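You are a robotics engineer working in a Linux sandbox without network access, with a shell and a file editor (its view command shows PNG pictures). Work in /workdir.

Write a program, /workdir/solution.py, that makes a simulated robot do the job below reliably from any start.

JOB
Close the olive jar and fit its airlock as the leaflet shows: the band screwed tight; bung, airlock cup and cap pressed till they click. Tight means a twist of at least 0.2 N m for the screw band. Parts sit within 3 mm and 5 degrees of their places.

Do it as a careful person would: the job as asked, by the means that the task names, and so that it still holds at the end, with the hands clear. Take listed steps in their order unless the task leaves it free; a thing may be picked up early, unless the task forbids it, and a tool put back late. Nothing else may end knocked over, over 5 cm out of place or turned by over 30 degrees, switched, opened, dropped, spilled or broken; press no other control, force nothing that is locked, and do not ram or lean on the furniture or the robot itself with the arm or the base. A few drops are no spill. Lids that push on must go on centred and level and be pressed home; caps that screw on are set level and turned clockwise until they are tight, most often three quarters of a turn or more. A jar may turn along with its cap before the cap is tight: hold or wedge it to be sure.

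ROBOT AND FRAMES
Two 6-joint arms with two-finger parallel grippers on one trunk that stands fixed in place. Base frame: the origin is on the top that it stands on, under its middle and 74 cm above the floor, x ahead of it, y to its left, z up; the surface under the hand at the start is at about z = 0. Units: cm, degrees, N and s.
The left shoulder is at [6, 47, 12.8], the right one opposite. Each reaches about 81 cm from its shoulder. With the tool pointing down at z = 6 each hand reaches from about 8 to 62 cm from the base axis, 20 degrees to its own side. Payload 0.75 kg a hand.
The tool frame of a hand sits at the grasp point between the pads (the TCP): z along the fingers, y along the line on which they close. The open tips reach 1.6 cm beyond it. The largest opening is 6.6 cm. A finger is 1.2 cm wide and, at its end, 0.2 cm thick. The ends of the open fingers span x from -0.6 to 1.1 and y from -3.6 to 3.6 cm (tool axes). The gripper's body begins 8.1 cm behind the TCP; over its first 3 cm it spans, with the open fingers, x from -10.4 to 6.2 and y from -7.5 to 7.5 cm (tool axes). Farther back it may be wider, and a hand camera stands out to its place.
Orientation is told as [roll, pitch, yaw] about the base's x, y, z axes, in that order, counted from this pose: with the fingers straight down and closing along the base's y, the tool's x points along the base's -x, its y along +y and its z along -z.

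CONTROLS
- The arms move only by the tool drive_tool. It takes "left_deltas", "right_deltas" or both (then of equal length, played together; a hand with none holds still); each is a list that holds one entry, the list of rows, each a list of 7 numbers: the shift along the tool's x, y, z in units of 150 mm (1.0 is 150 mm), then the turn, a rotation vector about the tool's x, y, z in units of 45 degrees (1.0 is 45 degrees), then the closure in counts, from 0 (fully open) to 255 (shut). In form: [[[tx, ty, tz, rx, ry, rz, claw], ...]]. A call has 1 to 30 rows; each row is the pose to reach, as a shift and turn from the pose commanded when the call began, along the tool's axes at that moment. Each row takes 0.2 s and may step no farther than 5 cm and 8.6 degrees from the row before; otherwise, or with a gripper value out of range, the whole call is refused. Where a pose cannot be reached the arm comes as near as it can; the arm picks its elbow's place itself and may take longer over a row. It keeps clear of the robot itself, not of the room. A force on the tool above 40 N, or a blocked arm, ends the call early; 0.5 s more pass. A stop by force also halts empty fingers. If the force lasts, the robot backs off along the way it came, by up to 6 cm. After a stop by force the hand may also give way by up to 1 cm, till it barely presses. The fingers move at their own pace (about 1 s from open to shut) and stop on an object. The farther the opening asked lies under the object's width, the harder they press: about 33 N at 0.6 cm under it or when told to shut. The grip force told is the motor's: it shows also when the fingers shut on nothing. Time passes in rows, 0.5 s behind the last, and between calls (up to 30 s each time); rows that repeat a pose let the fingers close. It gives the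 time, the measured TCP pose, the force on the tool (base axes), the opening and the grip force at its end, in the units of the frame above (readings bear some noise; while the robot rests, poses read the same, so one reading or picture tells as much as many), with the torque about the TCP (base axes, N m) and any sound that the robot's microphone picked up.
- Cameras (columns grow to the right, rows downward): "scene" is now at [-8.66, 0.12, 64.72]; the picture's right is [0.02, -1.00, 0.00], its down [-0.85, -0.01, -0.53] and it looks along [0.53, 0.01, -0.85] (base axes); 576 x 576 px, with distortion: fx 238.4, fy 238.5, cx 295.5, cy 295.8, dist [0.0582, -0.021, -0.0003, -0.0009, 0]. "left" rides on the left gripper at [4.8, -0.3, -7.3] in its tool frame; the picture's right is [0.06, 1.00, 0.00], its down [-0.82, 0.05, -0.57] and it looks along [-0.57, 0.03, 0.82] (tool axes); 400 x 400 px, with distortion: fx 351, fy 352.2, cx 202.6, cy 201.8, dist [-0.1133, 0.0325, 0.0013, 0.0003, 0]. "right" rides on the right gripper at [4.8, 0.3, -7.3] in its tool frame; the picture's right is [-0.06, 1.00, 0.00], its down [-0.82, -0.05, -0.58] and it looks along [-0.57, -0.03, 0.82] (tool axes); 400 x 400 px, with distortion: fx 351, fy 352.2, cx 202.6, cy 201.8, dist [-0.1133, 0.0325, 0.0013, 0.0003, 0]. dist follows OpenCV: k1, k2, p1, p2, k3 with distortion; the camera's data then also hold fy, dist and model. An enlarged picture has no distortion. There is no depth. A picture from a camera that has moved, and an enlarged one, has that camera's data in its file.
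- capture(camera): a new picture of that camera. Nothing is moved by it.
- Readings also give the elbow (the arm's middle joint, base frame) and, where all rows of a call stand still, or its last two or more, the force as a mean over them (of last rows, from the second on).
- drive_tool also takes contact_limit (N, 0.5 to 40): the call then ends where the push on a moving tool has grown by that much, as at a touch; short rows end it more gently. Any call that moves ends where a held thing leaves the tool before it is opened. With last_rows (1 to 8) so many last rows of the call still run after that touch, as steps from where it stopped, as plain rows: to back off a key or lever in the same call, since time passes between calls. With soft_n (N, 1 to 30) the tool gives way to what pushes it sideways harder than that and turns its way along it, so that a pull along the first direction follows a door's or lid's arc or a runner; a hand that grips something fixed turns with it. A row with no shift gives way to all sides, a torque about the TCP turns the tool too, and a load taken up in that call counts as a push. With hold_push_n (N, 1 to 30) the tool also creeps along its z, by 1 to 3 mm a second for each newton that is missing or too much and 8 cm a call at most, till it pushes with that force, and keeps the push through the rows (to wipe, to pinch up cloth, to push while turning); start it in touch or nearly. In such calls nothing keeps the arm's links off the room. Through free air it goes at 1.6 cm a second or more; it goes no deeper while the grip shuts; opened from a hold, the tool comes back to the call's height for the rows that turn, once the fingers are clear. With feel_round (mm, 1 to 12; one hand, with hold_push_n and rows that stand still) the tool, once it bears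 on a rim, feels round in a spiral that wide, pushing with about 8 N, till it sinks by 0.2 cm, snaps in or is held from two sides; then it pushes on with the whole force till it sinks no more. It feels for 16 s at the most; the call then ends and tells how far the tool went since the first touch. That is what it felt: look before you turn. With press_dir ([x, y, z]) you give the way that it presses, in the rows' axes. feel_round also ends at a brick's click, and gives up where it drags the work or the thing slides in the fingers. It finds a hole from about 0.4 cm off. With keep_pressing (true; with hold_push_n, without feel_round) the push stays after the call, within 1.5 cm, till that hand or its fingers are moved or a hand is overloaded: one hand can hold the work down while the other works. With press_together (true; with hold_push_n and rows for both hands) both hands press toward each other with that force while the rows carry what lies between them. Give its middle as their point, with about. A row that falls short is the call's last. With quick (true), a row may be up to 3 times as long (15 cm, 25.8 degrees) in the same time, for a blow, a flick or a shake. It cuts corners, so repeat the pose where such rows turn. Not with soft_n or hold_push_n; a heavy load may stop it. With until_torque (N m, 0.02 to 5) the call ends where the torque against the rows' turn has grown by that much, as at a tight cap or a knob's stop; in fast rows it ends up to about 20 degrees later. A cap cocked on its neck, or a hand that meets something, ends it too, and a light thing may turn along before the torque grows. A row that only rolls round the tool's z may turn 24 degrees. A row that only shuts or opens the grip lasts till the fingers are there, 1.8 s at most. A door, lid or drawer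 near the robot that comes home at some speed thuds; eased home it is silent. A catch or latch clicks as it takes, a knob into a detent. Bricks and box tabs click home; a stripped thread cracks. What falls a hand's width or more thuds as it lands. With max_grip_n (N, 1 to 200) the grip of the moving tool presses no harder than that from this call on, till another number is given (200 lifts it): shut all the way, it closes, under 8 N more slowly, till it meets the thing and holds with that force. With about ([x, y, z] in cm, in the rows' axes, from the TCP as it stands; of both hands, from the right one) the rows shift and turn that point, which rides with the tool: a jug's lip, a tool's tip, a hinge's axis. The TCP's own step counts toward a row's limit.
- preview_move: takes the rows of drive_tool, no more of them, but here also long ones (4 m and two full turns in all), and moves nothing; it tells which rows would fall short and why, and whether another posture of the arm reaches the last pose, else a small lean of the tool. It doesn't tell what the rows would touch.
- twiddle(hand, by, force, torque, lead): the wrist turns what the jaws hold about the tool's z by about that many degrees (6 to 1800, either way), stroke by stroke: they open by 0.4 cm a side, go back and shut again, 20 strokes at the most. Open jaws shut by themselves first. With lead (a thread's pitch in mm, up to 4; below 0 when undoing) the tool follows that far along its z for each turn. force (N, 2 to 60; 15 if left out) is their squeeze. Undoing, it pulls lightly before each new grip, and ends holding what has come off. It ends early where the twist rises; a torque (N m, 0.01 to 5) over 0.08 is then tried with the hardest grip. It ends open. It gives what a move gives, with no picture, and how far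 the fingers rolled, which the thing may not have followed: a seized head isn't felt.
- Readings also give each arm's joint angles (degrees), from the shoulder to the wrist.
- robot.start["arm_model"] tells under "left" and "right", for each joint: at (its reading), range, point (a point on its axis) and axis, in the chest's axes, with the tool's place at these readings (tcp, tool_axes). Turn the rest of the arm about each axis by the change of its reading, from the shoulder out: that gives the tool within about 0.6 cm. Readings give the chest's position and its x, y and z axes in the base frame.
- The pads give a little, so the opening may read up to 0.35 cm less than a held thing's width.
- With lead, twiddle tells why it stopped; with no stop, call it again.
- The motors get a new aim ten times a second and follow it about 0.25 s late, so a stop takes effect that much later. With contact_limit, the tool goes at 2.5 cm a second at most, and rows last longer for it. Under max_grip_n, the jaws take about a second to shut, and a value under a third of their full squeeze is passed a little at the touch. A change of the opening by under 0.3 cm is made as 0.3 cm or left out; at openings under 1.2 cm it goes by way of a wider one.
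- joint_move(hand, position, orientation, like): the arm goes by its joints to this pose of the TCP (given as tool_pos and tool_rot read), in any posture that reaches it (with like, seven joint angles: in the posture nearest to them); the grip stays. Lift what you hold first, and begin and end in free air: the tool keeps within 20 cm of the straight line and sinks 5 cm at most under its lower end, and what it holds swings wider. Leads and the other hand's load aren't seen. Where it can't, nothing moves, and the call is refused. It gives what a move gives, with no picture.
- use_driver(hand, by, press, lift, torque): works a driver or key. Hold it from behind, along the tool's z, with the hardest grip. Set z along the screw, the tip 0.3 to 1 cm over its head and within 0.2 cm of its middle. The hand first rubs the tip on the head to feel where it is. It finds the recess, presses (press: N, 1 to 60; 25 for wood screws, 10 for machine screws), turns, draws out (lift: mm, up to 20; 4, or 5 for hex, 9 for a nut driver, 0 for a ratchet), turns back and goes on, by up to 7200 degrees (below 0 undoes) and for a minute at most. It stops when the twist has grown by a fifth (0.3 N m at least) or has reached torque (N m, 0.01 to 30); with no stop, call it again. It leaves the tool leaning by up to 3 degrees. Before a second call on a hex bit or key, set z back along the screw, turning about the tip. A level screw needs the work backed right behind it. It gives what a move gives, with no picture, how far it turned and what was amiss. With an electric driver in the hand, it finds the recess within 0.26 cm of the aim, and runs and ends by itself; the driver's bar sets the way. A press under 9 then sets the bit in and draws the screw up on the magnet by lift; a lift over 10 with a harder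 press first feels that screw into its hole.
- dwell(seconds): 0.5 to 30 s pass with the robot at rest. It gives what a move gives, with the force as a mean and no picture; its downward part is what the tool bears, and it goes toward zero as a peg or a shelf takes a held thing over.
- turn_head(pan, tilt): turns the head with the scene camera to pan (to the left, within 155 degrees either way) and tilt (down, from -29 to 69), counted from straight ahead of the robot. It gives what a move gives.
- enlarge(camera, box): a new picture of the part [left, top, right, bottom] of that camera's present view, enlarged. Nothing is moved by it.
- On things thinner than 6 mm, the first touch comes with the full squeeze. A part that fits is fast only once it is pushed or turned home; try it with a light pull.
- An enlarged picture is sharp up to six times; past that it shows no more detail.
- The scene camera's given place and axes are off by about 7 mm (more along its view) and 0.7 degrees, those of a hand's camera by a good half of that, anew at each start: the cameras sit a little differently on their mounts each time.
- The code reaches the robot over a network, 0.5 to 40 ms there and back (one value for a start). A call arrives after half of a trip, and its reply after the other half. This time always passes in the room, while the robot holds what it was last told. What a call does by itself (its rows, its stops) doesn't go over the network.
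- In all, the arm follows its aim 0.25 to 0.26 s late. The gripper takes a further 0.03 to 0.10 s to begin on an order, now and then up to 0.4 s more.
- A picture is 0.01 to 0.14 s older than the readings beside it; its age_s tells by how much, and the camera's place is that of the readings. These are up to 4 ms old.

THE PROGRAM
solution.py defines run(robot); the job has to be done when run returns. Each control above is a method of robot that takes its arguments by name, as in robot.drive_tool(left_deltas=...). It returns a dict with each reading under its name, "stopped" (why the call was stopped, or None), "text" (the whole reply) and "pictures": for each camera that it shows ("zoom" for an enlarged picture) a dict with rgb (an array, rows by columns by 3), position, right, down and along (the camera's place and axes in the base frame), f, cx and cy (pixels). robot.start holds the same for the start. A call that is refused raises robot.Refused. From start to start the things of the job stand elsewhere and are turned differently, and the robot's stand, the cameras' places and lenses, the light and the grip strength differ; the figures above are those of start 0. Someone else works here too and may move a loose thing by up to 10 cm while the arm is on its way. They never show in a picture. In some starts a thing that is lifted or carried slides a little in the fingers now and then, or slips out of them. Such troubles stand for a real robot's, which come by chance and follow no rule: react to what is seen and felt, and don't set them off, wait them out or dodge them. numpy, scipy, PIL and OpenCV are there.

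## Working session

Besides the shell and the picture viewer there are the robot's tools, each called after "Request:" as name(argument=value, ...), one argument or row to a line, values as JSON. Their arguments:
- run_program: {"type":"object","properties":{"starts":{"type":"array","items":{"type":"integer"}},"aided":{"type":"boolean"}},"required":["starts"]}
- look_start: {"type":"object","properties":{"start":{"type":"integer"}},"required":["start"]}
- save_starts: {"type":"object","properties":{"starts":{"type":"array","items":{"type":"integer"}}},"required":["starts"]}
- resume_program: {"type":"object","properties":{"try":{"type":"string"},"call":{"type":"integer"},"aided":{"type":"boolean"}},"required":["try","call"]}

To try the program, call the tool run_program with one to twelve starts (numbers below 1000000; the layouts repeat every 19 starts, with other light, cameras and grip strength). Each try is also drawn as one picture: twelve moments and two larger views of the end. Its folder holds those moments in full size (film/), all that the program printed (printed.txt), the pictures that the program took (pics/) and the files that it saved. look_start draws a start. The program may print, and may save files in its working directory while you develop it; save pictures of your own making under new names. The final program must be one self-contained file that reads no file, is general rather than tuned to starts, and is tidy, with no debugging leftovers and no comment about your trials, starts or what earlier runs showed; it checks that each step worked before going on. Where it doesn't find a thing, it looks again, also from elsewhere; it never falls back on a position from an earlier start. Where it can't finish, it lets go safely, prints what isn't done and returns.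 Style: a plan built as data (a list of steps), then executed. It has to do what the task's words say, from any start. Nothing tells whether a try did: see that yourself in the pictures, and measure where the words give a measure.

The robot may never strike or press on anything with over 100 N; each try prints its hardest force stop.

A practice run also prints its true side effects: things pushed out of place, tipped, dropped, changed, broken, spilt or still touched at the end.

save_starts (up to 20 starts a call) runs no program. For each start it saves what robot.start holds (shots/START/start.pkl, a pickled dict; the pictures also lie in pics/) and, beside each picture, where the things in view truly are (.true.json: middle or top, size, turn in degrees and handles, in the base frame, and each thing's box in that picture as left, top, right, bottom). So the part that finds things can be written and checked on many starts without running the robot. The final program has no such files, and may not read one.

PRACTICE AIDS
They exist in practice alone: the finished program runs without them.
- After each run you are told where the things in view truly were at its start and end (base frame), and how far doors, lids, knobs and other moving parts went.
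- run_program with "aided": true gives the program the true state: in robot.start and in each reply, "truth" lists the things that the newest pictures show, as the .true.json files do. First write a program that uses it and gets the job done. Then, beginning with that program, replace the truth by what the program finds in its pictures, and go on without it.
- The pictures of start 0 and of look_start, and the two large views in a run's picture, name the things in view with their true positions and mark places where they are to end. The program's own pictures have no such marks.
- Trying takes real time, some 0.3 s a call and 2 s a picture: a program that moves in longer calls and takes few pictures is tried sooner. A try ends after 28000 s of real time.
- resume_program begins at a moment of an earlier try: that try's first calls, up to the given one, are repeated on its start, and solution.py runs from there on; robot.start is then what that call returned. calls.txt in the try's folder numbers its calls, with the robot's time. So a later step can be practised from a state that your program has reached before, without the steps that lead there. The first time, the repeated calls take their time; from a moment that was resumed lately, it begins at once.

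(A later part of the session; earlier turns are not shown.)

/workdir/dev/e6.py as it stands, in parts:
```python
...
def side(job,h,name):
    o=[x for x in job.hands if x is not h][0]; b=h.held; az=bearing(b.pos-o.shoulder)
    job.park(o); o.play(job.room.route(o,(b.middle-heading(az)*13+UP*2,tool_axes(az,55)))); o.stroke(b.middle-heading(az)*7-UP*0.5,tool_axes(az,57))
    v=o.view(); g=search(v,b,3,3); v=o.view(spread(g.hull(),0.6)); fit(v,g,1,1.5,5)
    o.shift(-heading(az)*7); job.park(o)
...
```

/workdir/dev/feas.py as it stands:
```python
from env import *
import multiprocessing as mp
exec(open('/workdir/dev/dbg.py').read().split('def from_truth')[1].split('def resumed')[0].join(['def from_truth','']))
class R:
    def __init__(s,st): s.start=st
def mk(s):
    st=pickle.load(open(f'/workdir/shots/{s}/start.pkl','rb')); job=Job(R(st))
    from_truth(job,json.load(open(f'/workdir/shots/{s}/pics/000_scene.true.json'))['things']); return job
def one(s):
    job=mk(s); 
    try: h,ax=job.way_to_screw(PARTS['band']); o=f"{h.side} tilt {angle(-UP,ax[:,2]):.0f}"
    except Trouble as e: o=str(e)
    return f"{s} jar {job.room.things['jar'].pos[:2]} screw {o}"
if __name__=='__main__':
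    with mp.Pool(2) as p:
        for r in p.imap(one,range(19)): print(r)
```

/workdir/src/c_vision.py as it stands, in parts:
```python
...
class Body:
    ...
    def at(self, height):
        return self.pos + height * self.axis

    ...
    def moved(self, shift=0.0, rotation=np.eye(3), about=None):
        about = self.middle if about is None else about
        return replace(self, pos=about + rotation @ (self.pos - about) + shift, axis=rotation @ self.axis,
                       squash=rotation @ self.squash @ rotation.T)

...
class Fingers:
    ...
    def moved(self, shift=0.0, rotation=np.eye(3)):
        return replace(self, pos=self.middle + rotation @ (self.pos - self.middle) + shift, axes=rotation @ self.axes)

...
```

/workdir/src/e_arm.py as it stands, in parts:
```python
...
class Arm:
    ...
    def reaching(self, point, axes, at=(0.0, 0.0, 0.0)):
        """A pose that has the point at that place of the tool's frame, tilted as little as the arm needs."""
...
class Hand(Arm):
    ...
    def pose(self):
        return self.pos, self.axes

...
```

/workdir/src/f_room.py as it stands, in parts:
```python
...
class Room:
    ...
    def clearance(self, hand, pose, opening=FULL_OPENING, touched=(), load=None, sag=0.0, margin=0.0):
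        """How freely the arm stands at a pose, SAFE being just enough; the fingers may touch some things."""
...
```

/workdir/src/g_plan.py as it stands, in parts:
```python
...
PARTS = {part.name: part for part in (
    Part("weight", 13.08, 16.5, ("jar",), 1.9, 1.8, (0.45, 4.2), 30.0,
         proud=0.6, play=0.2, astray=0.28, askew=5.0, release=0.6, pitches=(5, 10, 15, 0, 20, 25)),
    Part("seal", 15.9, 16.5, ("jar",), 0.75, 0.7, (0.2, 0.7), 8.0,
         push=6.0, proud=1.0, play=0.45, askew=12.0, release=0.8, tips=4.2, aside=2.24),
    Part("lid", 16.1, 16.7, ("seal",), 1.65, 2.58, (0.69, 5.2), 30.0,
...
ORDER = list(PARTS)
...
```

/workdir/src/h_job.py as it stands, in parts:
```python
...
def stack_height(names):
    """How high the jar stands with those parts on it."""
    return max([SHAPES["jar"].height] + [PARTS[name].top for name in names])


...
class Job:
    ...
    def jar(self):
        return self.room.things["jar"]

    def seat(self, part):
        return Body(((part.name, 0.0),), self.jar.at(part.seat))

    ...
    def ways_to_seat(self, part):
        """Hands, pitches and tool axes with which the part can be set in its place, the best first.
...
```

```bash
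cd /workdir/runs && ctx(){ for n in $(grep -n "$2" $1/log.txt | cut -d: -f1); do sed -n "$((n-$3)),$((n+$4))p" $1/log.txt | cut -c1-200; echo ...; done; }; echo "== 26"; ctx 039_start26 "TROUBLE the lid" 32 22; for s in 20 33 36 28; do echo "== $s"; ctx 039_start$s "TROUBLE" 5 2; done
```

```text
== 26
[66 126]    TRUE seal [ 0.   0.1 16.3] tilt 0
[66 126]   fit#42 seal moved [0.07 0.02 0.03] turn [ 0.38  0.25 -0.  ] at [41.18  3.37 15.99] sup 0.98 fill 0.94 rel [ 0.   -0.13 -0.  ]
[66 126]   fit#43 jar moved [-0.06  0.06 -0.08] turn [-0.11  0.03  0.  ] at [41.05  3.38 -0.02] sup 0.73 fill 0.45 rel [ 0.13 -0.04  0.  ]
[66 126] GAUGE seal free [0.06 0.02 0.03] slant 0.5 sup 0.98 w 4.17
[66 126] put lid
[66 126] take left lid
[68 131]   fit#44 lid moved [ 0.12 -1.41  0.11] turn [ 0.17  1.1  -0.  ] at [34.44 15.27  0.11] sup 0.87 fill 0.99 
[70 134]   fit#45 lid moved [ 0.09  0.25 -0.01] turn [-0.06  0.    0.  ] at [34.7  15.49  0.18] sup 0.86 fill 1.00 
[72 136]   fit#46 lid moved [-0.01  0.06  0.01] turn [-0.01  0.   -0.  ] at [34.69 15.55  0.19] sup 0.88 fill 1.00 
[76 140]   fit#47 lid moved [ 0.01 -0.11  0.01] turn [-0.37 -0.42 -0.01] at [34.26 16.04  3.36] sup 0.89 fill 0.98 
[76 140] approach left lid
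[78 144]    TRUE lid [-4.6  0.4 26.4] tilt 4
[78 144]   fit#48 lid moved [-0.03  0.01 -0.03] turn [-0.13 -0.1   0.  ] at [36.81  3.44 25.37] sup 0.83 fill 0.93 
[78 144]   fit#49 seal moved [ 0.27 -0.19  0.19] turn [ 0.08 -0.8   0.  ] at [41.62  3.18  0.25] sup 0.99 fill 0.90 rel [-4.45  0.3   0.  ]
[78 144] align left lid
[81 148]    TRUE lid [-0.1  0.1 19.7] tilt 0
[81 148]   fit#50 lid moved [-0.03 -0.04  0.02] turn [0.1  0.02 0.  ] at [41.24  3.22 18.56] sup 0.81 fill 0.94 
[81 148]   fit#51 seal moved [-0.01  0.19 -0.05] turn [ 0.05 -0.03  0.  ] at [41.23  3.34  0.13] sup 0.96 fill 0.92 rel [ 0.02 -0.11  0.  ]
[85 155]    TRUE lid [-0.1  0.2 18.4] tilt 0
[85 155]   fit#52 lid moved [0.04 0.03 0.05] turn [ 0.04 -0.   -0.  ] at [41.23  3.37 17.36] sup 0.81 fill 0.96 
[85 155]   fit#53 seal moved [0.01 0.   0.01] turn [ 0. -0. -0.] at [41.23  3.33  0.14] sup 0.94 fill 0.86 rel [0.   0.04 0.  ]
[86 157] bear 1.12 4.0 went [ 0.06 -0.18 -0.89] F [11.6, -12.2, 15.6]
[87 157]    TRUE lid [-0.1  0.1 17.5] tilt 8
[87 157]   fit#54 lid moved [-0.05  0.07 -0.03] turn [7.01 4.01 0.02] at [41.19  3.39 16.45] sup 0.86 fill 0.98 rel [ 1.08 -1.95 -0.14]
[87 157]   fit#55 seal moved [ 0.    0.01 -0.04] turn [-0.04  0.04  0.  ] at [41.22  3.33  0.1 ] sup 0.97 fill 0.79 rel [-0.04  0.05  0.  ]
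[87 157] GAUGE lid held [-0.04  0.05  0.25] slant 7.6 sup 0.86 w 2.42
[90 161] in_place lid
[90 161] come_over lid
[92 163]    TRUE lid [-0.1  0.1 17.6] tilt 8
[92 163]   fit#56 lid moved [ 0.08 -0.03  0.21] turn [ 6.08  5.33 -0.  ] at [41.2   3.41 16.47] sup 0.87 fill 0.99 rel [ 1.54 -1.81 -0.16]
[92 163]   fit#57 seal moved [ 0.03  0.03 -0.01] turn [ 0.01 -0.    0.  ] at [41.26  3.36  0.13] sup 0.93 fill 0.69 rel [-0.06  0.06  0.  ]
[92 163] GAUGE lid free [-0.03  0.08  0.22] slant 8.1 sup 0.87 w 3.42
[92 163] TROUBLE the lid does not lie in its place
[92 163] start_afresh 3
[100 171] SURVEY jar[41.11  4.67]s0:0.74 bung[ 26.75 -25.68]s0:0.98 cap[15.46 -2.13]s0:0.96 band[43.35 32.43]s0:0.95 float[ 39.95 -26.02]s0:0.95 cup[ 14.17 -19.41]s90:0.84 fix 142
[100 171] put lid
[100 171] in_place lid
[100 171] come_over lid
[102 196]   fit#61 seal+lid moved [-0.23  0.02  0.19] turn [-0. -0.  0.] at [41.    3.34  0.33] sup 0.89 fill 0.87 
[104 199]   fit#62 seal+lid moved [ 0.29 -0.05 -0.03] turn [ 0.  0. -0.] at [41.29  3.29  0.3 ] sup 0.56 fill 0.97 
[104 199]   fit#63 seal moved [0.19 0.06 0.14] turn [-0.  0.  0.] at [41.19  3.41  0.47] sup 0.42 fill 0.01 
[105 199]   fit#64 lid moved [-0.   -0.01  0.1 ] turn [ 6.29  5.11 -0.  ] at [41.19  3.41 16.51] sup 0.80 fill 0.99 rel [ 1.54 -1.89 -0.16]
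[105 199]   fit#65 lid moved [-0.  -0.   0.1] turn [ 6.38  5.18 -0.  ] at [41.19  3.41 16.51] sup 0.83 fill 0.99 rel [ 1.56 -1.92 -0.17]
[105 199]   fit#66 lid moved [-0.01 -0.   -0.5 ] turn [ 6.42  5.21 -0.  ] at [41.19  3.41 16.51] sup 0.92 fill 0.99 rel [ 1.58 -1.93 -0.17]
[105 199]   fit#67 seal moved [-0.06  0.06 -0.12] turn [-0.03 -0.02  0.  ] at [41.23  3.35  0.17] sup 0.32 fill 0.44 rel [-0.04  0.06  0.  ]
[105 199] GAUGE lid free [-0.1   0.12  0.11] slant 8.3 sup 0.92 w 4.02
[105 199] take left lid
[107 204]   fit#68 lid moved [-0.13 -0.13 -0.08] turn [-0.35  0.06  0.04] at [41.05  3.28 16.43] sup 0.87 fill 0.99 
[109 207]   fit#69 lid moved [0.13 0.13 0.04] turn [ 0.25 -0.14 -0.04] at [41.18  3.41 16.47] sup 0.80 fill 0.99 
[111 209]   fit#70 lid moved [-0.01 -0.   -0.02] turn [-0.23  0.13  0.04] at [41.17  3.4  16.45] sup 0.91 fill 0.97 
[113 212]   fit#71 lid moved [0.   0.   0.05] turn [ 0.   -0.06 -0.01] at [41.17  3.4  16.5 ] sup 0.89 fill 0.98 
[115 214]   fit#72 lid moved [ 0.    0.01 -0.04] turn [ 0.12  0.07 -0.  ] at [41.17  3.42 16.46] sup 0.92 fill 0.97 
[119 218]    TRUE seal [-0.1  0.1 16.3] tilt 0; lid [-0.3  0.3 22.4] tilt 7
[119 218]   fit#73 lid moved [-0.02 -0.05  0.02] turn [-0.35 -0.45 -0.02] at [40.99  3.53 21.33] sup 0.91 fill 0.98 
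[119 218] approach left lid
...
== 20
[8 6]   fit#4 fingers moved [-0.68 -0.1   0.2 ] turn  at [ 27.47 -43.33  32.33] sup 1.00  
[8 6] put weight
[8 6] take left weight
[10 35]   fit#5 weight moved [-0.12 -2.83  1.  ] turn [-4.31 -1.    0.  ] at [41.53 15.54  1.  ] sup 0.86 fill 0.92 
[12 38]   fit#6 weight moved [ 0.09  0.11 -0.02] turn [-0.02  0.01 -0.  ] at [41.46 16.33  0.55] sup 0.00 fill 0.00 
[12 38] TROUBLE the weight is not where it was expected
[12 38] start_afresh 0
[20 45] SURVEY jar[28.74  6.55]s0:0.85 bung[17.58 -3.14]s0:0.98 lid[20.85 36.5 ]s0:0.97 band[36.52 28.47]s0:0.96 seal[15.51 15.8 ]s0:0.95 float[ 31.98 -18.12]s0:0.94 weight[43.92 24.13]s0:0.92 cup[ 42
...
[50 136]   fit#19 jar moved [-1.16 -3.21 -1.35] turn [-0.62  0.44  0.  ] at [27.45  3.16 -1.35] sup 0.65 fill 0.85 rel [-3.1   4.04  0.  ]
[50 136] align left weight
[57 150]    TRUE weight [ 0.1 -0.5 17.6] tilt 12
[57 150]   fit#20 weight moved [-0.06  0.05  0.38] turn [-9.89 -3.28  0.03] at [27.66  3.36 17.22] sup 0.96 fill 0.94 
[57 150]   fit#21 jar moved [-0.03  0.04 -0.1 ] turn [ 0.78  1.54 -0.  ] at [27.2   3.74 -1.47] sup 0.46 fill 0.63 rel [-0.05 -0.13  0.01]
[57 150] TROUBLE the jar is not where it was expected
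[57 150] start_afresh 0
[59 152] set_down left weight
...
== 33
[235 426] put bung
[235 426] take right bung
[238 437]    TRUE seal [ 0.   0.  16.3] tilt 0; band [ 0.   0.  16.2] tilt 0 yaw -116.0; JAR [21.7, 5.2, 8.3, -43.0, 0]
[238 437]   fit#80 bung moved [-0.54  0.78  0.22] turn [-0.48 -0.19  0.  ] at [35.22  0.36  0.22] sup 0.98 fill 0.91 
[240 440]   fit#81 bung moved [-0.22 -0.05 -0.02] turn [ 0.01 -0.03  0.  ] at [34.98  0.39  0.25] sup 0.00 fill 0.00 
[240 440] TROUBLE the bung is not where it was expected
[240 440] start_afresh 6
[248 448] SURVEY jar[22.11  4.74]s0:0.87 float[ 27.97 -24.39]s0:0.97 cap[ 14.25 -17.29]s0:0.96 cup[48.96 -7.47]s90:0.95 bung[40.97 -6.36]s64:0.90 fix 142
...
== 36
[80 154]   fit#39 jar moved [-0.14  0.35 -0.44] turn [-0.08  0.12  0.  ] at [20.86 10.27 -0.38] sup 0.69 fill 0.86 rel [ 0.04 -0.29  0.  ]
[80 154] GAUGE seal free [-0.11  0.07  0.03] slant 0.8 sup 0.98 w 4.22
[80 154] put lid
[80 154] take left lid
[83 166]   fit#40 lid moved [ 0.18  0.27 -0.23] turn [ 1.56 -1.42  0.  ] at [43.94 16.9  -0.23] sup 0.07 fill 0.02 
[84 166] TROUBLE the lid is not where it was expected
[84 166] start_afresh 3
[92 179] SURVEY jar[20.29 10.03]s0:0.91 bung[42.29  4.82]s0:0.99 float[ 27.18 -16.2 ]s0:0.96 cap[33.92  2.67]s0:0.96 lid[47.05  7.89]s0:0.96 cup[ 14.22 -13.92]s90:0.91 fix 142
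...
== 28
[111 191] put band
[111 191] take left band
[113 204]    TRUE weight [-0.1  0.  14.4] tilt 0
[113 204]   fit#69 band moved [-0.15  0.3   0.1 ] turn [ 0.4   0.49 -0.  ] at [20.95 31.24  0.1 ] sup 0.94 fill 0.85 
[115 206]   fit#70 band moved [ 0.15  0.14 -0.14] turn [-0.01 -0.02 -0.  ] at [21.18 31.32 -0.03] sup 0.02 fill 0.00 
[115 206] TROUBLE the band is not where it was expected
[115 206] start_afresh 4
[123 212] SURVEY jar[30.51  9.08]s0:0.84 float[40.93  0.98]s0:0.99 bung[37.6  20.13]s0:0.99 cap[ 29.58 -28.88]s0:0.97 band[15.26 34.76]s0:0.91 cup[19.01 -7.44]s90:0.84 fix 142
...
```

```bash
cd /workdir/runs && for p in lid band bung cap; do echo "== $p"; for d in 035_* 039_*; do echo "$d $(grep -E "GAUGE $p|FEEL|\] put " $d/log.txt | awk -v p=$p '/\] put /{on=($4==p); next} on' | sed 's/^\[[^]]*\] //; s/GAUGE [a-z]* //; s/ sup.*//; s/slant/s/' | tr -s ' ' | tr '\n' '|')"; done; done | cut -c1-330
```

```text
== lid
035_start1 held [-0.07 0. -0.2 ] s 0.6|free [-0.13 0.01 -0.19] s 0.6|
035_start11 held [-0. 0.1 -0.12] s 5.7|free [-0.02 0.05 -0.13] s 0.3|
035_start13 held [ 0.03 -0.14 -0.17] s 6.6|free [ 0.03 0.04 -0.13] s 0.3|
035_start15 held [-0.04 0.04 -0.18] s 0.7|free [-0.03 0.01 -0.16] s 0.4|
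035_start18 held [-0.01 -0.02 -0.07] s 0.2|free [-0. -0.02 -0.12] s 0.2|
035_start2 held [-0.1 0.03 -0.1 ] s 6.1|free [-0.11 -0.02 -0.11] s 0.3|
035_start3 held [-0.03 -0.13 -0.14] s 0.3|free [-0.02 -0.12 -0.2 ] s 0.4|
035_start4 held [-0.06 -0. -0.11] s 0.4|free [-0.06 -0.01 -0.14] s 0.4|
035_start5 held [-0.09 -0.07 -0.1 ] s 6.8|free [-0.12 0.04 -0.11] s 0.2|
035_start7 held [ 0.05 -0. -0.14] s 0.2|free [ 0.04 0.01 -0.13] s 0.2|
035_start8 held [-0.02 -0.08 -0.09] s 0.2|free [-0.02 -0.12 -0.11] s 0.2|
035_start9 held [-0.04 0. -0.11] s 0.4|free [-0.08 0. -0.14] s 0.6|
039_start19 held [-0.04 0.05 -0.13] s 6.8|free [ 0. -0.13 -0.15] s 0.6|
039_start20 held [-0.09 -0.02 -0.19] s 0.6|free [-0.16 -0.04 -0.18] s 0.2|
039_start22 held [-0.18 0.01 0.46] s 1.1|FEEL 2.0 went [ 0.05 0.08 -0.24]|held [-0.28 0.37 0.39] s 11.0|held [ 0.04 -0.18 -0.11] s 0.1|free [ 0.08 -0.16 -0.13] s 0.3|
039_start25 held [-0.12 0.1 -0.13] s 6.6|free [-0.13 0.05 -0.15] s 0.5|
039_start26 held [-0.04 0.05 0.25] s 7.6|free [-0.03 0.08 0.22] s 8.1|free [-0.1 0.12 0.11] s 8.3|held [-0.11 -0.06 0.44] s 3.0|FEEL 2.0 went [ 0.12 -0.07 -0.58]|held [ 0.05 -0.18 -0.11] s 0.3|free [ 0.1 -0.1 -0.15] s 0.3|
039_start28 held [-0.04 0.03 -0.17] s 0.2|free [-0.08 0.08 -0.19] s 0.6|
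039_start29 held [-0.04 -0.04 -0.04] s 0.2|free [-0.01 -0.02 -0.04] s 0.5|
039_start31 held [-0.01 -0.07 -0.11] s 0.4|free [ 0.02 -0.04 -0.15] s 0.5|
039_start32 held [ 0.01 0.07 -0.08] s 0.2|free [ 0. 0.08 -0.14] s 0.2|
039_start33 held [-0.04 0.02 -0.1 ] s 0.4|free [-0.04 -0.01 -0.05] s 0.2|
039_start35 held [-0.04 -0.13 0.1 ] s 3.0|free [ 0.01 -0.01 -0.06] s 0.2|
039_start36 held [-0.01 0.03 -0.11] s 0.3|free [-0.02 0.02 -0.12] s 0.3|
== band
035_start1 held [ 0.03 -0.06 1.08] s 9.6|FEEL 3.0 went [ 0.13 0.01 -0.32]|held [ 0.13 -0.1 0.66] s 0.2|free [ 0.1 -0.1 0.67] s 0.4|
035_start11 held [ 0.13 -0.05 0.65] s 0.2|free [ 0.13 -0.05 0.68] s 0.3|
035_start13 held [ 0.13 -0.17 0.82] s 1.7|free [ 0.07 -0.02 0.66] s 3.2|free [ 0.09 -0.1 0.6 ] s 0.7|
035_start15 held [ 0.07 -0.08 1.4 ] s 0.3|FEEL 3.0 went [ 0.03 0.08 -0.66]|held [ 0.18 -0.09 0.87] s 4.2|free [ 0.12 -0.09 0.7 ] s 0.8|
035_start18 held [-0.02 -0.09 0.62] s 0.8|free [-0.04 -0.08 0.65] s 1.1|
035_start2 held [ 0.04 -0.1 1.23] s 0.3|FEEL 3.0 went [ 0.13 0.04 -0.75]|held [0.1 0.07 0.64] s 0.6|free [0.1 0.08 0.66] s 0.5|
035_start3 held [-0.08 -0.02 1.43] s 0.7|FEEL 3.0 went [ 0.39 -0.23 -1. ]|held [0.1 0.03 0.66] s 0.1|free [ 0.18 -0.02 0.66] s 0.1|
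035_start4 held [-0.02 0.06 0.67] s 0.2|free [ 0.08 -0.18 0.65] s 0.1|
035_start5 held [0.06 0.06 0.67] s 0.3|free [0.11 0.03 0.65] s 0.2|
035_start7 held [-0.04 0.02 0.68] s 0.4|free [-0.06 0.03 0.69] s 0.9|free [-0. 0.01 0.02] s 0.5|
035_start8 held [-0.05 0.03 1.47] s 3.0|FEEL 3.0 went [ 0.11 -0.09 -0.82]|held [ 0.04 -0.07 0.7 ] s 0.1|free [ 0.05 -0.07 0.59] s 0.4|
035_start9 held [ 0.14 -0.09 0.78] s 2.5|free [ 0.1 -0.11 0.68] s 1.0|
039_start19 held [-0. -0.08 1.16] s 6.5|FEEL 3.0 went [ 0.1 -0.08 -0.47]|held [ 0.13 -0.26 0.77] s 0.9|free [-0.05 0.07 0.67] s 0.7|free [-0.02 -0.02 -0.02] s 0.3|
039_start20 held [-0.08 -0.03 1.33] s 0.7|FEEL 3.0 went [ 0.25 0.06 -0.6 ]|held [ 0.08 -0.04 0.77] s 3.5|free [ 0.08 -0.03 0.66] s 1.5|
039_start22 held [-0. 0.04 0.66] s 0.2|free [0.02 0.02 0.67] s 0.3|
039_start25 held [-0.01 -0.02 0.67] s 0.3|free [ 0.13 -0.08 0.59] s 0.4|
039_start26 held [0.02 0.1 0.69] s 0.4|free [0.01 0.09 0.7 ] s 0.7|free [-0.02 0.02 0.04] s 0.4|
039_start28 held [0.09 0.01 0.69] s 0.5|free [0.09 0.01 0.71] s 0.5|
039_start29 held [-0.02 -0.04 1.41] s 1.6|FEEL 3.0 went [ 0.24 0.15 -0.72]|held [0.12 0.07 0.69] s 0.4|free [0.09 0.08 0.69] s 1.1|
039_start31 held [ 0.1 -0.08 0.67] s 0.2|free [ 0.09 -0.09 0.7 ] s 0.3|
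039_start32 held [ 0.1 -0.1 1.04] s 4.9|free [ 0.07 -0.11 1.02] s 8.4|free [ 0.33 -0.38 0. ] s 1.8|free [ 0.02 -0.03 -0.04] s 6.3|held [ 0.02 -0.1 1.5 ] s 2.5|FEEL 3.0 went [ 0.19 -0.16 -0.86]|held [ 0.01 -0.02 0.68] s 1.1|free [-0.01 -0.01 0.69] s 1.2|free [0.01 0.03 0.09] s 0.5|
039_start33 held [ 0.05 -0.12 0.74] s 0.5|free [ 0.01 -0.14 0.7 ] s 0.7|
039_start35 held [ 0.04 -0.05 0.67] s 0.3|free [ 0.04 -0.05 0.69] s 0.4|
039_start36 held [ 0.08 -0.14 0.68] s 0.5|free [ 0.07 -0.15 0.69] s 0.4|
== bung
035_start1 held [ 0. -0.05 0.65] s 0.2|free [ 0.02 -0.01 0.11] s 0.3|
035_start11 held [-0.09 0.07 0.5 ] s 1.1|free [-0.09 0.05 0.13] s 1.7|
035_start13 held [-0.14 0.03 0.48] s 0.1|free [-0.07 0.09 0.09] s 0.1|
035_start15 held [-0.13 0.11 0.29] s 0.8|free [-0.08 0.09 0.12] s 2.4|
035_start18 held [-0.04 -0.02 0.42] s 0.9|free [-0.04 0. 0.11] s 0.5|
035_start2 held [0.02 0.09 1.2 ] s 1.6|FEEL 4.0 went [ 0.04 0.15 -0.9 ]|held [-0.04 0.08 0.13] s 1.9|free [-0.11 0.06 0.12] s 1.0|
035_start3 held [-0.14 0. 0.54] s 0.5|free [-0.14 0.03 0.11] s 0.4|
035_start4 held [ 0.04 -0.02 0.54] s 0.5|free [ 0.01 -0.02 0.11] s 0.8|
035_start5 held [-0.02 0.11 1.19] s 0.3|FEEL 4.0 went [ 0.14 -0.21 -1.11]|held [-0.06 -0.08 0.11] s 1.1|free [-0.05 -0.02 0.1 ] s 1.6|
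035_start7 held [-0.03 -0.06 0.43] s 0.9|free [ 0.01 -0.03 0.1 ] s 0.6|
035_start8 held [-0.05 0.19 1.19] s 1.1|FEEL 4.0 went [-0.03 -0.43 -0.58]|held [-0.01 0.01 0.66] s 2.1|free [0.03 0.12 0.09] s 2.2|
035_start9 held [ 0. -0.16 1.17] s 0.7|FEEL 4.0 went [ 0.11 0.23 -1.07]|held [0.03 0.04 0.1 ] s 1.2|free [0.06 0.02 0.11] s 1.0|
039_start19 held [ 0.01 -0.06 0.35] s 0.6|free [-0. -0. 0.11] s 0.2|
039_start20 held [0.06 0.11 0.64] s 0.9|free [0.07 0.03 0.09] s 1.4|
039_start22 held [-0.03 0.11 1.19] s 0.5|FEEL 4.0 went [-0.05 -0.45 -0.93]|held [-0.1 -0.12 0.37] s 4.6|free [0. 0.01 0.11] s 0.4|
039_start25 held [-0.17 -0. 0.56] s 0.4|free [-0.08 -0.05 0.12] s 0.2|
039_start26 held [ 0.08 -0.15 1.19] s 1.8|FEEL 4.0 went [-0.25 0.15 -1.06]|held [-0.09 -0.01 0.12] s 3.1|free [-0.12 -0.04 0.11] s 0.5|
039_start28 held [-0.17 0.02 0.38] s 0.1|free [-0.15 0.03 0.11] s 0.2|
039_start29 held [-0.08 -0.01 1.17] s 1.1|FEEL 4.0 went [-0.11 -0.09 -1.05]|held [-0.14 -0.05 0.11] s 2.3|free [-0.14 -0.06 0.12] s 0.2|
039_start31 held [-0.1 0.06 0.27] s 0.9|free [-0.1 0.1 0.13] s 1.8|
039_start32 held [ 0.06 -0.13 1.19] s 0.6|FEEL 4.0 went [ 0.02 0.06 -1.09]|held [ 0.04 -0.04 0.11] s 1.0|free [-0.01 -0.02 0.1 ] s 0.3|
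039_start33 held [ 0.09 -0.07 0.17] s 0.8|free [ 0.09 -0.05 0.11] s 0.2|
039_start35 held [ 0. -0.07 1.17] s 1.9|FEEL 4.0 went [-0.01 -0.16 -0.99]|held [-0.08 -0.01 0.11] s 1.1|free [-0.1 0.03 0.13] s 1.0|
039_start36 held [-0.09 0.17 0.62] s 1.0|free [0. 0.12 0.12] s 0.0|
== cap
035_start1 held [-0.04 0.09 0.13] s 1.1|free [-0.06 -0.09 0.16] s 2.1|
035_start11 held [-0.04 -0.05 0.19] s 0.7|free [-0.07 -0.06 0.21] s 0.6|
035_start13 held [-0.06 0.02 0.23] s 1.2|free [-0.02 -0.04 1.19] s 1.8|free [ 0.03 -0.04 0.01] s 1.9|
035_start15 held [-0.04 -0.05 0.42] s 10.5|free [-0.11 -0.11 0.29] s 0.6|
035_start18 held [-0.01 -0.1 0.53] s 18.0|free [ 0.02 -0.06 0.58] s 18.2|free [0.04 0.1 0.43] s 18.5|held [-0.06 0.06 0.27] s 1.3|free [-0.03 0.05 0.14] s 1.8|
035_start2 held [0.01 0.05 0.13] s 0.6|free [-0.06 -0.05 0.21] s 0.7|
035_start3 
035_start4 held [0.01 0.01 0.2 ] s 0.7|free [-0.05 0.07 0.33] s 0.6|
035_start5 held [-0.06 -0.04 0.11] s 0.9|free [-0.11 -0.15 0.15] s 0.9|
035_start7 held [-0.02 0. 0.46] s 0.4|free [-0.1 0.13 0.27] s 1.2|
035_start8 held [-0.01 0. 0.15] s 0.3|free [-0.02 -0. 0.13] s 0.5|
035_start9 held [ 0.01 -0.02 0.21] s 0.6|free [-0.03 0.04 0.27] s 0.2|
039_start19 held [-0. 0.02 0.22] s 0.4|free [-0.1 -0.06 0.22] s 0.9|
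039_start20 held [-0.05 -0.05 0.25] s 0.8|free [-0.06 -0.01 0.09] s 0.9|
039_start22 held [-0.02 0.02 0.24] s 0.5|free [-0.05 0. 0.06] s 0.9|
039_start25 held [0.01 0.09 0.23] s 1.9|free [-0.03 0.04 0.11] s 2.6|
039_start26 held [-0.04 -0.02 0.17] s 0.5|free [-0.06 0.03 0.25] s 0.1|
039_start28 held [0.03 0. 0.14] s 0.8|free [-0.05 0.08 0.23] s 0.4|
039_start29 held [-0.02 -0.01 0.13] s 0.6|free [-0.04 -0.04 0.22] s 0.8|
039_start31 held [-0.08 -0.13 0.2 ] s 0.5|free [-0.06 -0.1 0.38] s 1.8|
039_start32 held [ 0.03 -0.06 0.22] s 0.1|free [-0.07 0.04 0.27] s 1.3|
039_start33 held [-0.05 -0.02 0.2 ] s 0.4|free [-0.04 0.02 0.32] s 1.0|
039_start35 held [-0.04 -0.05 0.26] s 0.0|free [-0.03 -0.09 0.21] s 1.3|
039_start36 held [-0. 0.11 0.19] s 0.4|free [-0.01 0.06 0.29] s 1.1|
```

```bash
cd /workdir/runs && sed -n '/\[310 606\]/,/\[360 /p' 039_start22/log.txt | grep -v "fit#1[56]" | cut -c1-250 | head -50; sed -n 1,60p ../dev/sim.py
```

```text
[310 606]    TRUE band [ 0.   0.  16.2] tilt 0 yaw -129.0
[311 606] SURVEY jar[29.22  1.86]s0:0.85 float[17.21  3.11]s0:0.99 cap[ 22.96 -21.28]s0:0.97 cup[  7.94 -20.74]s90:0.96 fix 142
[311 606] put cup
[311 606] take right cup
[323 639] approach right cup
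[323 639] TROUBLE the place of the cup is not to be seen
[323 639] start_afresh 8
[325 641] set_down right cup
[328 649] STOP stopped in row 8 (right hand): the force on the tool changed by as much as was asked; the commanded pose now lies on the row's line, as far along as the tool got
[335 654] SURVEY jar[29.66  1.88]s0:0.85 float[17.21  3.11]s0:0.99 cap[ 22.96 -21.28]s0:0.97 cup[ 29.27 -35.8 ]s90:0.94 fix 142
[335 654] put cup
[335 654] take right cup
[337 669]   fit#170 cup moved [ 0.64  0.88 -0.49] turn [-0.11  1.03 -5.23] at [ 26.4  -34.97   1.37] sup 0.93 fill 0.95 
[337 669]   fit#171 cup moved [-0.  0. -0.] turn [-0.    0.02 -0.01] at [ 26.4  -34.97   1.37] sup 0.93 fill 0.95 
[337 669]   fit#172 cup moved [-0.  0. -0.] turn [ 0.1  -6.89 -0.  ] at [ 26.4  -34.97   1.38] sup 0.92 fill 0.95 
[337 669]   fit#173 cup moved [0.05 0.   0.02] turn [-0.06  4.8  -0.1 ] at [ 26.45 -34.97   1.25] sup 0.90 fill 0.96 
[337 669]   fit#174 cup moved [ 1.86  0.03 -0.17] turn [-0.    0.31 -0.25] at [ 35.28 -34.85   1.18] sup 0.78 fill 0.90 
[337 669]   fit#175 cup moved [ 1.84  0.03 -0.01] turn [-0.1   7.52 -0.09] at [ 35.26 -34.85   1.33] sup 0.74 fill 0.89 
[337 669]   fit#176 cup moved [ 1.85  0.03 -0.18] turn [ 0.07 -6.51 -0.25] at [ 35.27 -34.85   1.16] sup 0.78 fill 0.91 
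[339 674]   fit#177 cup moved [-0.18 -0.15  0.06] turn [-0.    0.07 -0.27] at [ 26.41 -35.1    1.32] sup 0.97 fill 0.96 
[341 676]   fit#178 cup moved [ 0.02 -0.04 -0.03] turn [ 0.   -0.03  0.02] at [ 26.43 -35.15   1.28] sup 0.97 fill 0.96 
[343 678]   fit#179 cup moved [-0.01  0.03  0.02] turn [-0.    0.   -0.03] at [ 26.42 -35.12   1.31] sup 0.97 fill 0.96 
[347 684]   fit#180 cup moved [-0.02  0.07 -0.04] turn [ 0.01 -0.24  0.16] at [ 25.9  -35.26   5.22] sup 0.86 fill 0.98 
[347 684] approach right cup
[349 690]    TRUE cup [-0.3 -9.  26.3] tilt 5
[349 690]   fit#181 cup moved [ 0.03 -0.03 -0.03] turn [-0.56 -0.08 -0.02] at [30.06 -6.78 23.74] sup 0.75 fill 1.00 
[349 690]   fit#182 cup moved [ 0.03 -0.03 -0.03] turn [-0.57 -0.08 -0.02] at [30.06 -6.78 23.74] sup 0.75 fill 1.00 
[349 690]   fit#183 cup moved [-0.56 -0.99 -0.11] turn [ 1.83 -1.28  0.14] at [29.33 -8.04 23.71] sup 0.37 fill 0.98 
[349 690]   fit#184 cup moved [0.09 0.19 0.  ] turn [-9.71  3.46 -0.56] at [30.13 -6.67 23.71] sup 0.67 fill 1.00 
[349 690]   fit#185 cup moved [ 0.08  0.05 -0.07] turn [ 3.07 -1.15 -0.05] at [29.74 -7.36 23.89] sup 0.44 fill 1.00 
[349 690]   fit#186 cup moved [0.13 0.18 0.29] turn [-17.3    8.4   -0.54] at [30.1  -6.66 23.88] sup 0.39 fill 0.98 
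[349 690]   fit#187 cup moved [-0.52 -0.79  0.29] turn [ 2.57 -1.53  0.29] at [28.96 -8.64 24.54] sup 0.32 fill 1.00 
[349 690]   fit#188 cup moved [-0.82 -1.34  1.11] turn [3.09 0.64 1.73] at [29.73 -6.57 25.42] sup 0.65 fill 0.91 
[349 690]   fit#189 bung moved [ 0.42 -0.23  0.69] turn [ 1.64  2.64 -0.  ] at [29.6   3.3   1.26] sup 0.72 fill 0.70 rel [-0.57 -9.43  0.03]
[349 690] align right cup
[351 696]    TRUE cup [-0.4 -1.6 24.1] tilt 1
[351 696]   fit#190 cup moved [-0.02  0.01  0.01] turn [-0.12  0.03 -0.  ] at [29.93  0.69 21.63] sup 0.77 fill 1.00 
[351 696]   fit#191 cup moved [-0.02  0.01  0.01] turn [-0.12  0.03 -0.  ] at [29.93  0.69 21.63] sup 0.77 fill 1.00 
[351 696]   fit#192 cup moved [-0.09 -0.28  0.15] turn [ 0.31  1.31 -0.29] at [29.56 -0.02 21.87] sup 0.44 fill 0.99 
[351 696]   fit#193 cup moved [ 0.   -0.16 -0.08] turn [-0.27  1.97  0.4 ] at [30.05  0.97 21.55] sup 0.41 fill 0.99 
[351 696]   fit#194 cup moved [-0.02  0.41 -0.12] turn [ 1.39 -1.16  0.21] at [29.58  0.3  21.75] sup 0.36 fill 0.99 
[351 696]   fit#195 cup moved [-0.33  0.38  0.65] turn [-0.17  0.98  0.4 ] at [30.    1.96 22.41] sup 0.27 fill 0.99 
[351 696]   fit#196 cup moved [-0.1  -0.02 -0.01] turn [ 3.3  -2.87  0.93] at [29.4  -0.45 22.08] sup 0.32 fill 0.99 
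[351 696]   fit#197 cup moved [-0.85 -1.37  1.17] turn [3.4  0.93 2.  ] at [29.63  0.83 23.33] sup 0.68 fill 0.96 
[351 696]   fit#198 bung moved [-0.42 -0.11  0.02] turn [ 0.36  0.45 -0.  ] at [30.21  2.57  1.  ] sup 0.97 fill 0.93 rel [-0.44 -1.75  0.  ]
[356 709]    TRUE cup [ 0.1  0.1 23.7] tilt 1
[356 709]   fit#199 cup moved [0.02 0.01 0.  ] turn [ 0.12  0.05 -0.  ] at [30.37  2.44 21.28] sup 0.80 fill 1.00 
[356 709]   fit#200 bung moved [-0.08 -0.    0.06] turn [0.01 0.01 0.  ] at [30.32  2.42  1.05] sup 0.94 fill 0.94 rel [0.05 0.02 0.  ]
[357 712] bear 2.23 0.0 went [ 0.02  0.08 -1.73] F [-0.3, -1.7, 9.2]
[358 712]    TRUE band [ 0.   0.1 16.2] tilt 0 yaw -129.0; cup [ 0.1  0.4 22. ] tilt 7
"""offline kinematic dry run of the planners on all layouts"""
from feas import *
import traceback
TW=Hand.twist
def fake(job):
    st=job.link.state
    def play(h,poses,**o):
        p,a=poses[-1]; prev=h.pose
        for pp,aa in poses:
            if h.inverse(pp,aa) is None: job.notes.append(f'noIK@{job.now}'); break
        st[h.side+'_tool_pos']=p; st[h.side+'_tool_rot']=Rotation.from_matrix(a@TOOL_DOWN).as_euler('xyz',degrees=True); q=h.inverse(p,a)
        if q is not None: st[h.side+'_joint angles']=np.insert(q,2,0)
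        st[h.side+'_grip_width']=job.width if h.claw>250 else 6.6*(1-h.claw/255); job.link.clicks+=1
        return {'stopped':None}
    Hand.play=play; Hand.view=lambda h,p=None:type("V",(),{"eye":h.pos+7*UP}); Hand.calibrate=lambda h:0
    globals()['fit']=lambda v,m,*a:replace(m,support=1.0); globals()['fill']=lambda *a:1; globals()['refine']=lambda v,m,*a:m
    tw=TW
    def twist(h,*a):
        w,_=tw(h,*a); return (w,False) if job.turned<546 else (5,True)
    Hand.twist=twist
    import env,feas; env.fit=fit; env.fill=fill; env.refine=refine
def one(s,flip=None):
    job=mk(s); job.notes=[]; job.now=''; fake(job); t0=time.time(); job.survey=lambda:[job.park(h) for h in job.hands]
    take=job.take
    def t(h,part,axes): job.width=part.width; job.notes.append(f"{h.side[0].upper()}{part.name}{angle(-UP,axes[:,2]):.0f}"); return take(h,part,axes)
    job.take=t
    route=job.room.route
    def r(h,goal):
        P=route(h,goal); c=min(job.room.clearance(h,p,h.opening,load=h.load) for p in P[1:])
        if c<1.5: job.notes.append(f'tight{c:.1f}@{job.now}')
        return P
    job.room.route=r; job.survey()
    for a,n in PLAN:
        job.now=a+' '+n
        try: getattr(job,a)(PARTS[n])
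        except Trouble as e: job.notes.append(f'!!{job.now}: {e}'); break
        except Exception: job.notes.append(traceback.format_exc()[-200:]); break
    return f"{s} {time.time()-t0:.0f}s "+' '.join(dict.fromkeys(job.notes))
if __name__=='__main__':
    with mp.Pool(2) as p:
        for r in p.imap(one,list(map(int,sys.argv[1:])) or range(19)): print(r,flush=True)
```

```bash
cd /workdir/dev && sed -n 1,40p feas.py; cat > t31.py <<'EOF'
from feas import *
for s in range(19):
    job=mk(s); out=[]
    for name,part in PARTS.items():
        job.room.stack_top=stack_height(ORDER[:ORDER.index(name)])
        for n in ORDER[:ORDER.index(name)+1]: job.room.things.pop(n,None)
        worst=[]
        for hand,pitch,axes in job.ways_to_seat(part)[:4]:
            pos,_=part.pose(job.seat(part),axes); load=job.seat(part).moved(-pos,axes.T,pos)
            x,y,z=part.past
            c=[job.room.clearance(hand,hand.reaching(job.jar.at(job.room.stack_top),axes,at),part.width,load=load) for at in ((x, y, z), (x, -y, z + 1.0), (x + 1.0, y / 2 + 2.0, z - 2.0), (x + 1.0, -y / 2 - 2.0, z - 2.0))]
            if sorted(c)[-2]<2.7: out.append(f"{name} {hand.side[0]}{pitch} {np.array(c)}")
    print(s,job.jar.pos[:2],'; '.join(out),flush=True)
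EOF
python3 t31.py
```

```text
from env import *
import multiprocessing as mp
exec(open('/workdir/dev/dbg.py').read().split('def from_truth')[1].split('def resumed')[0].join(['def from_truth','']))
class R:
    def __init__(s,st): s.start=st
def mk(s):
    st=pickle.load(open(f'/workdir/shots/{s}/start.pkl','rb')); job=Job(R(st))
    from_truth(job,json.load(open(f'/workdir/shots/{s}/pics/000_scene.true.json'))['things']); return job
def one(s):
    job=mk(s); 
    try: h,ax=job.way_to_screw(PARTS['band']); o=f"{h.side} tilt {angle(-UP,ax[:,2]):.0f}"
    except Trouble as e: o=str(e)
    return f"{s} jar {job.room.things['jar'].pos[:2]} screw {o}"
if __name__=='__main__':
    with mp.Pool(2) as p:
        for r in p.imap(one,range(19)): print(r)
0 [35.8 -1.9] 
1 [28.   5.3] cup l60 [-2.74 -4.81 -0.42 -2.17]
2 [28.8 -4.4] 
3 [30.   2.2] cup l60 [-2.15 -4.79 -0.13 -1.92]
4 [24.5 10.4] 
5 [16.9  6.6] 
6 [23.5  3.2] 
7 [40.8  3.8] 
8 [27.6 -8. ] 
9 [30.5 10.1] 
10 [19.6 -4.5] 
11 [27.9 -6.1] cup r60 [-3.81 -3.66 -2.53 -0.11]
12 [17.8 -7.1] 
13 [41.7  5.1] 
14 [21.8  5.1] 
15 [30.4 -3. ] 
16 [25.4  5.2] 
17 [20.8 10. ] 
18 [23.5  8.9] 
```

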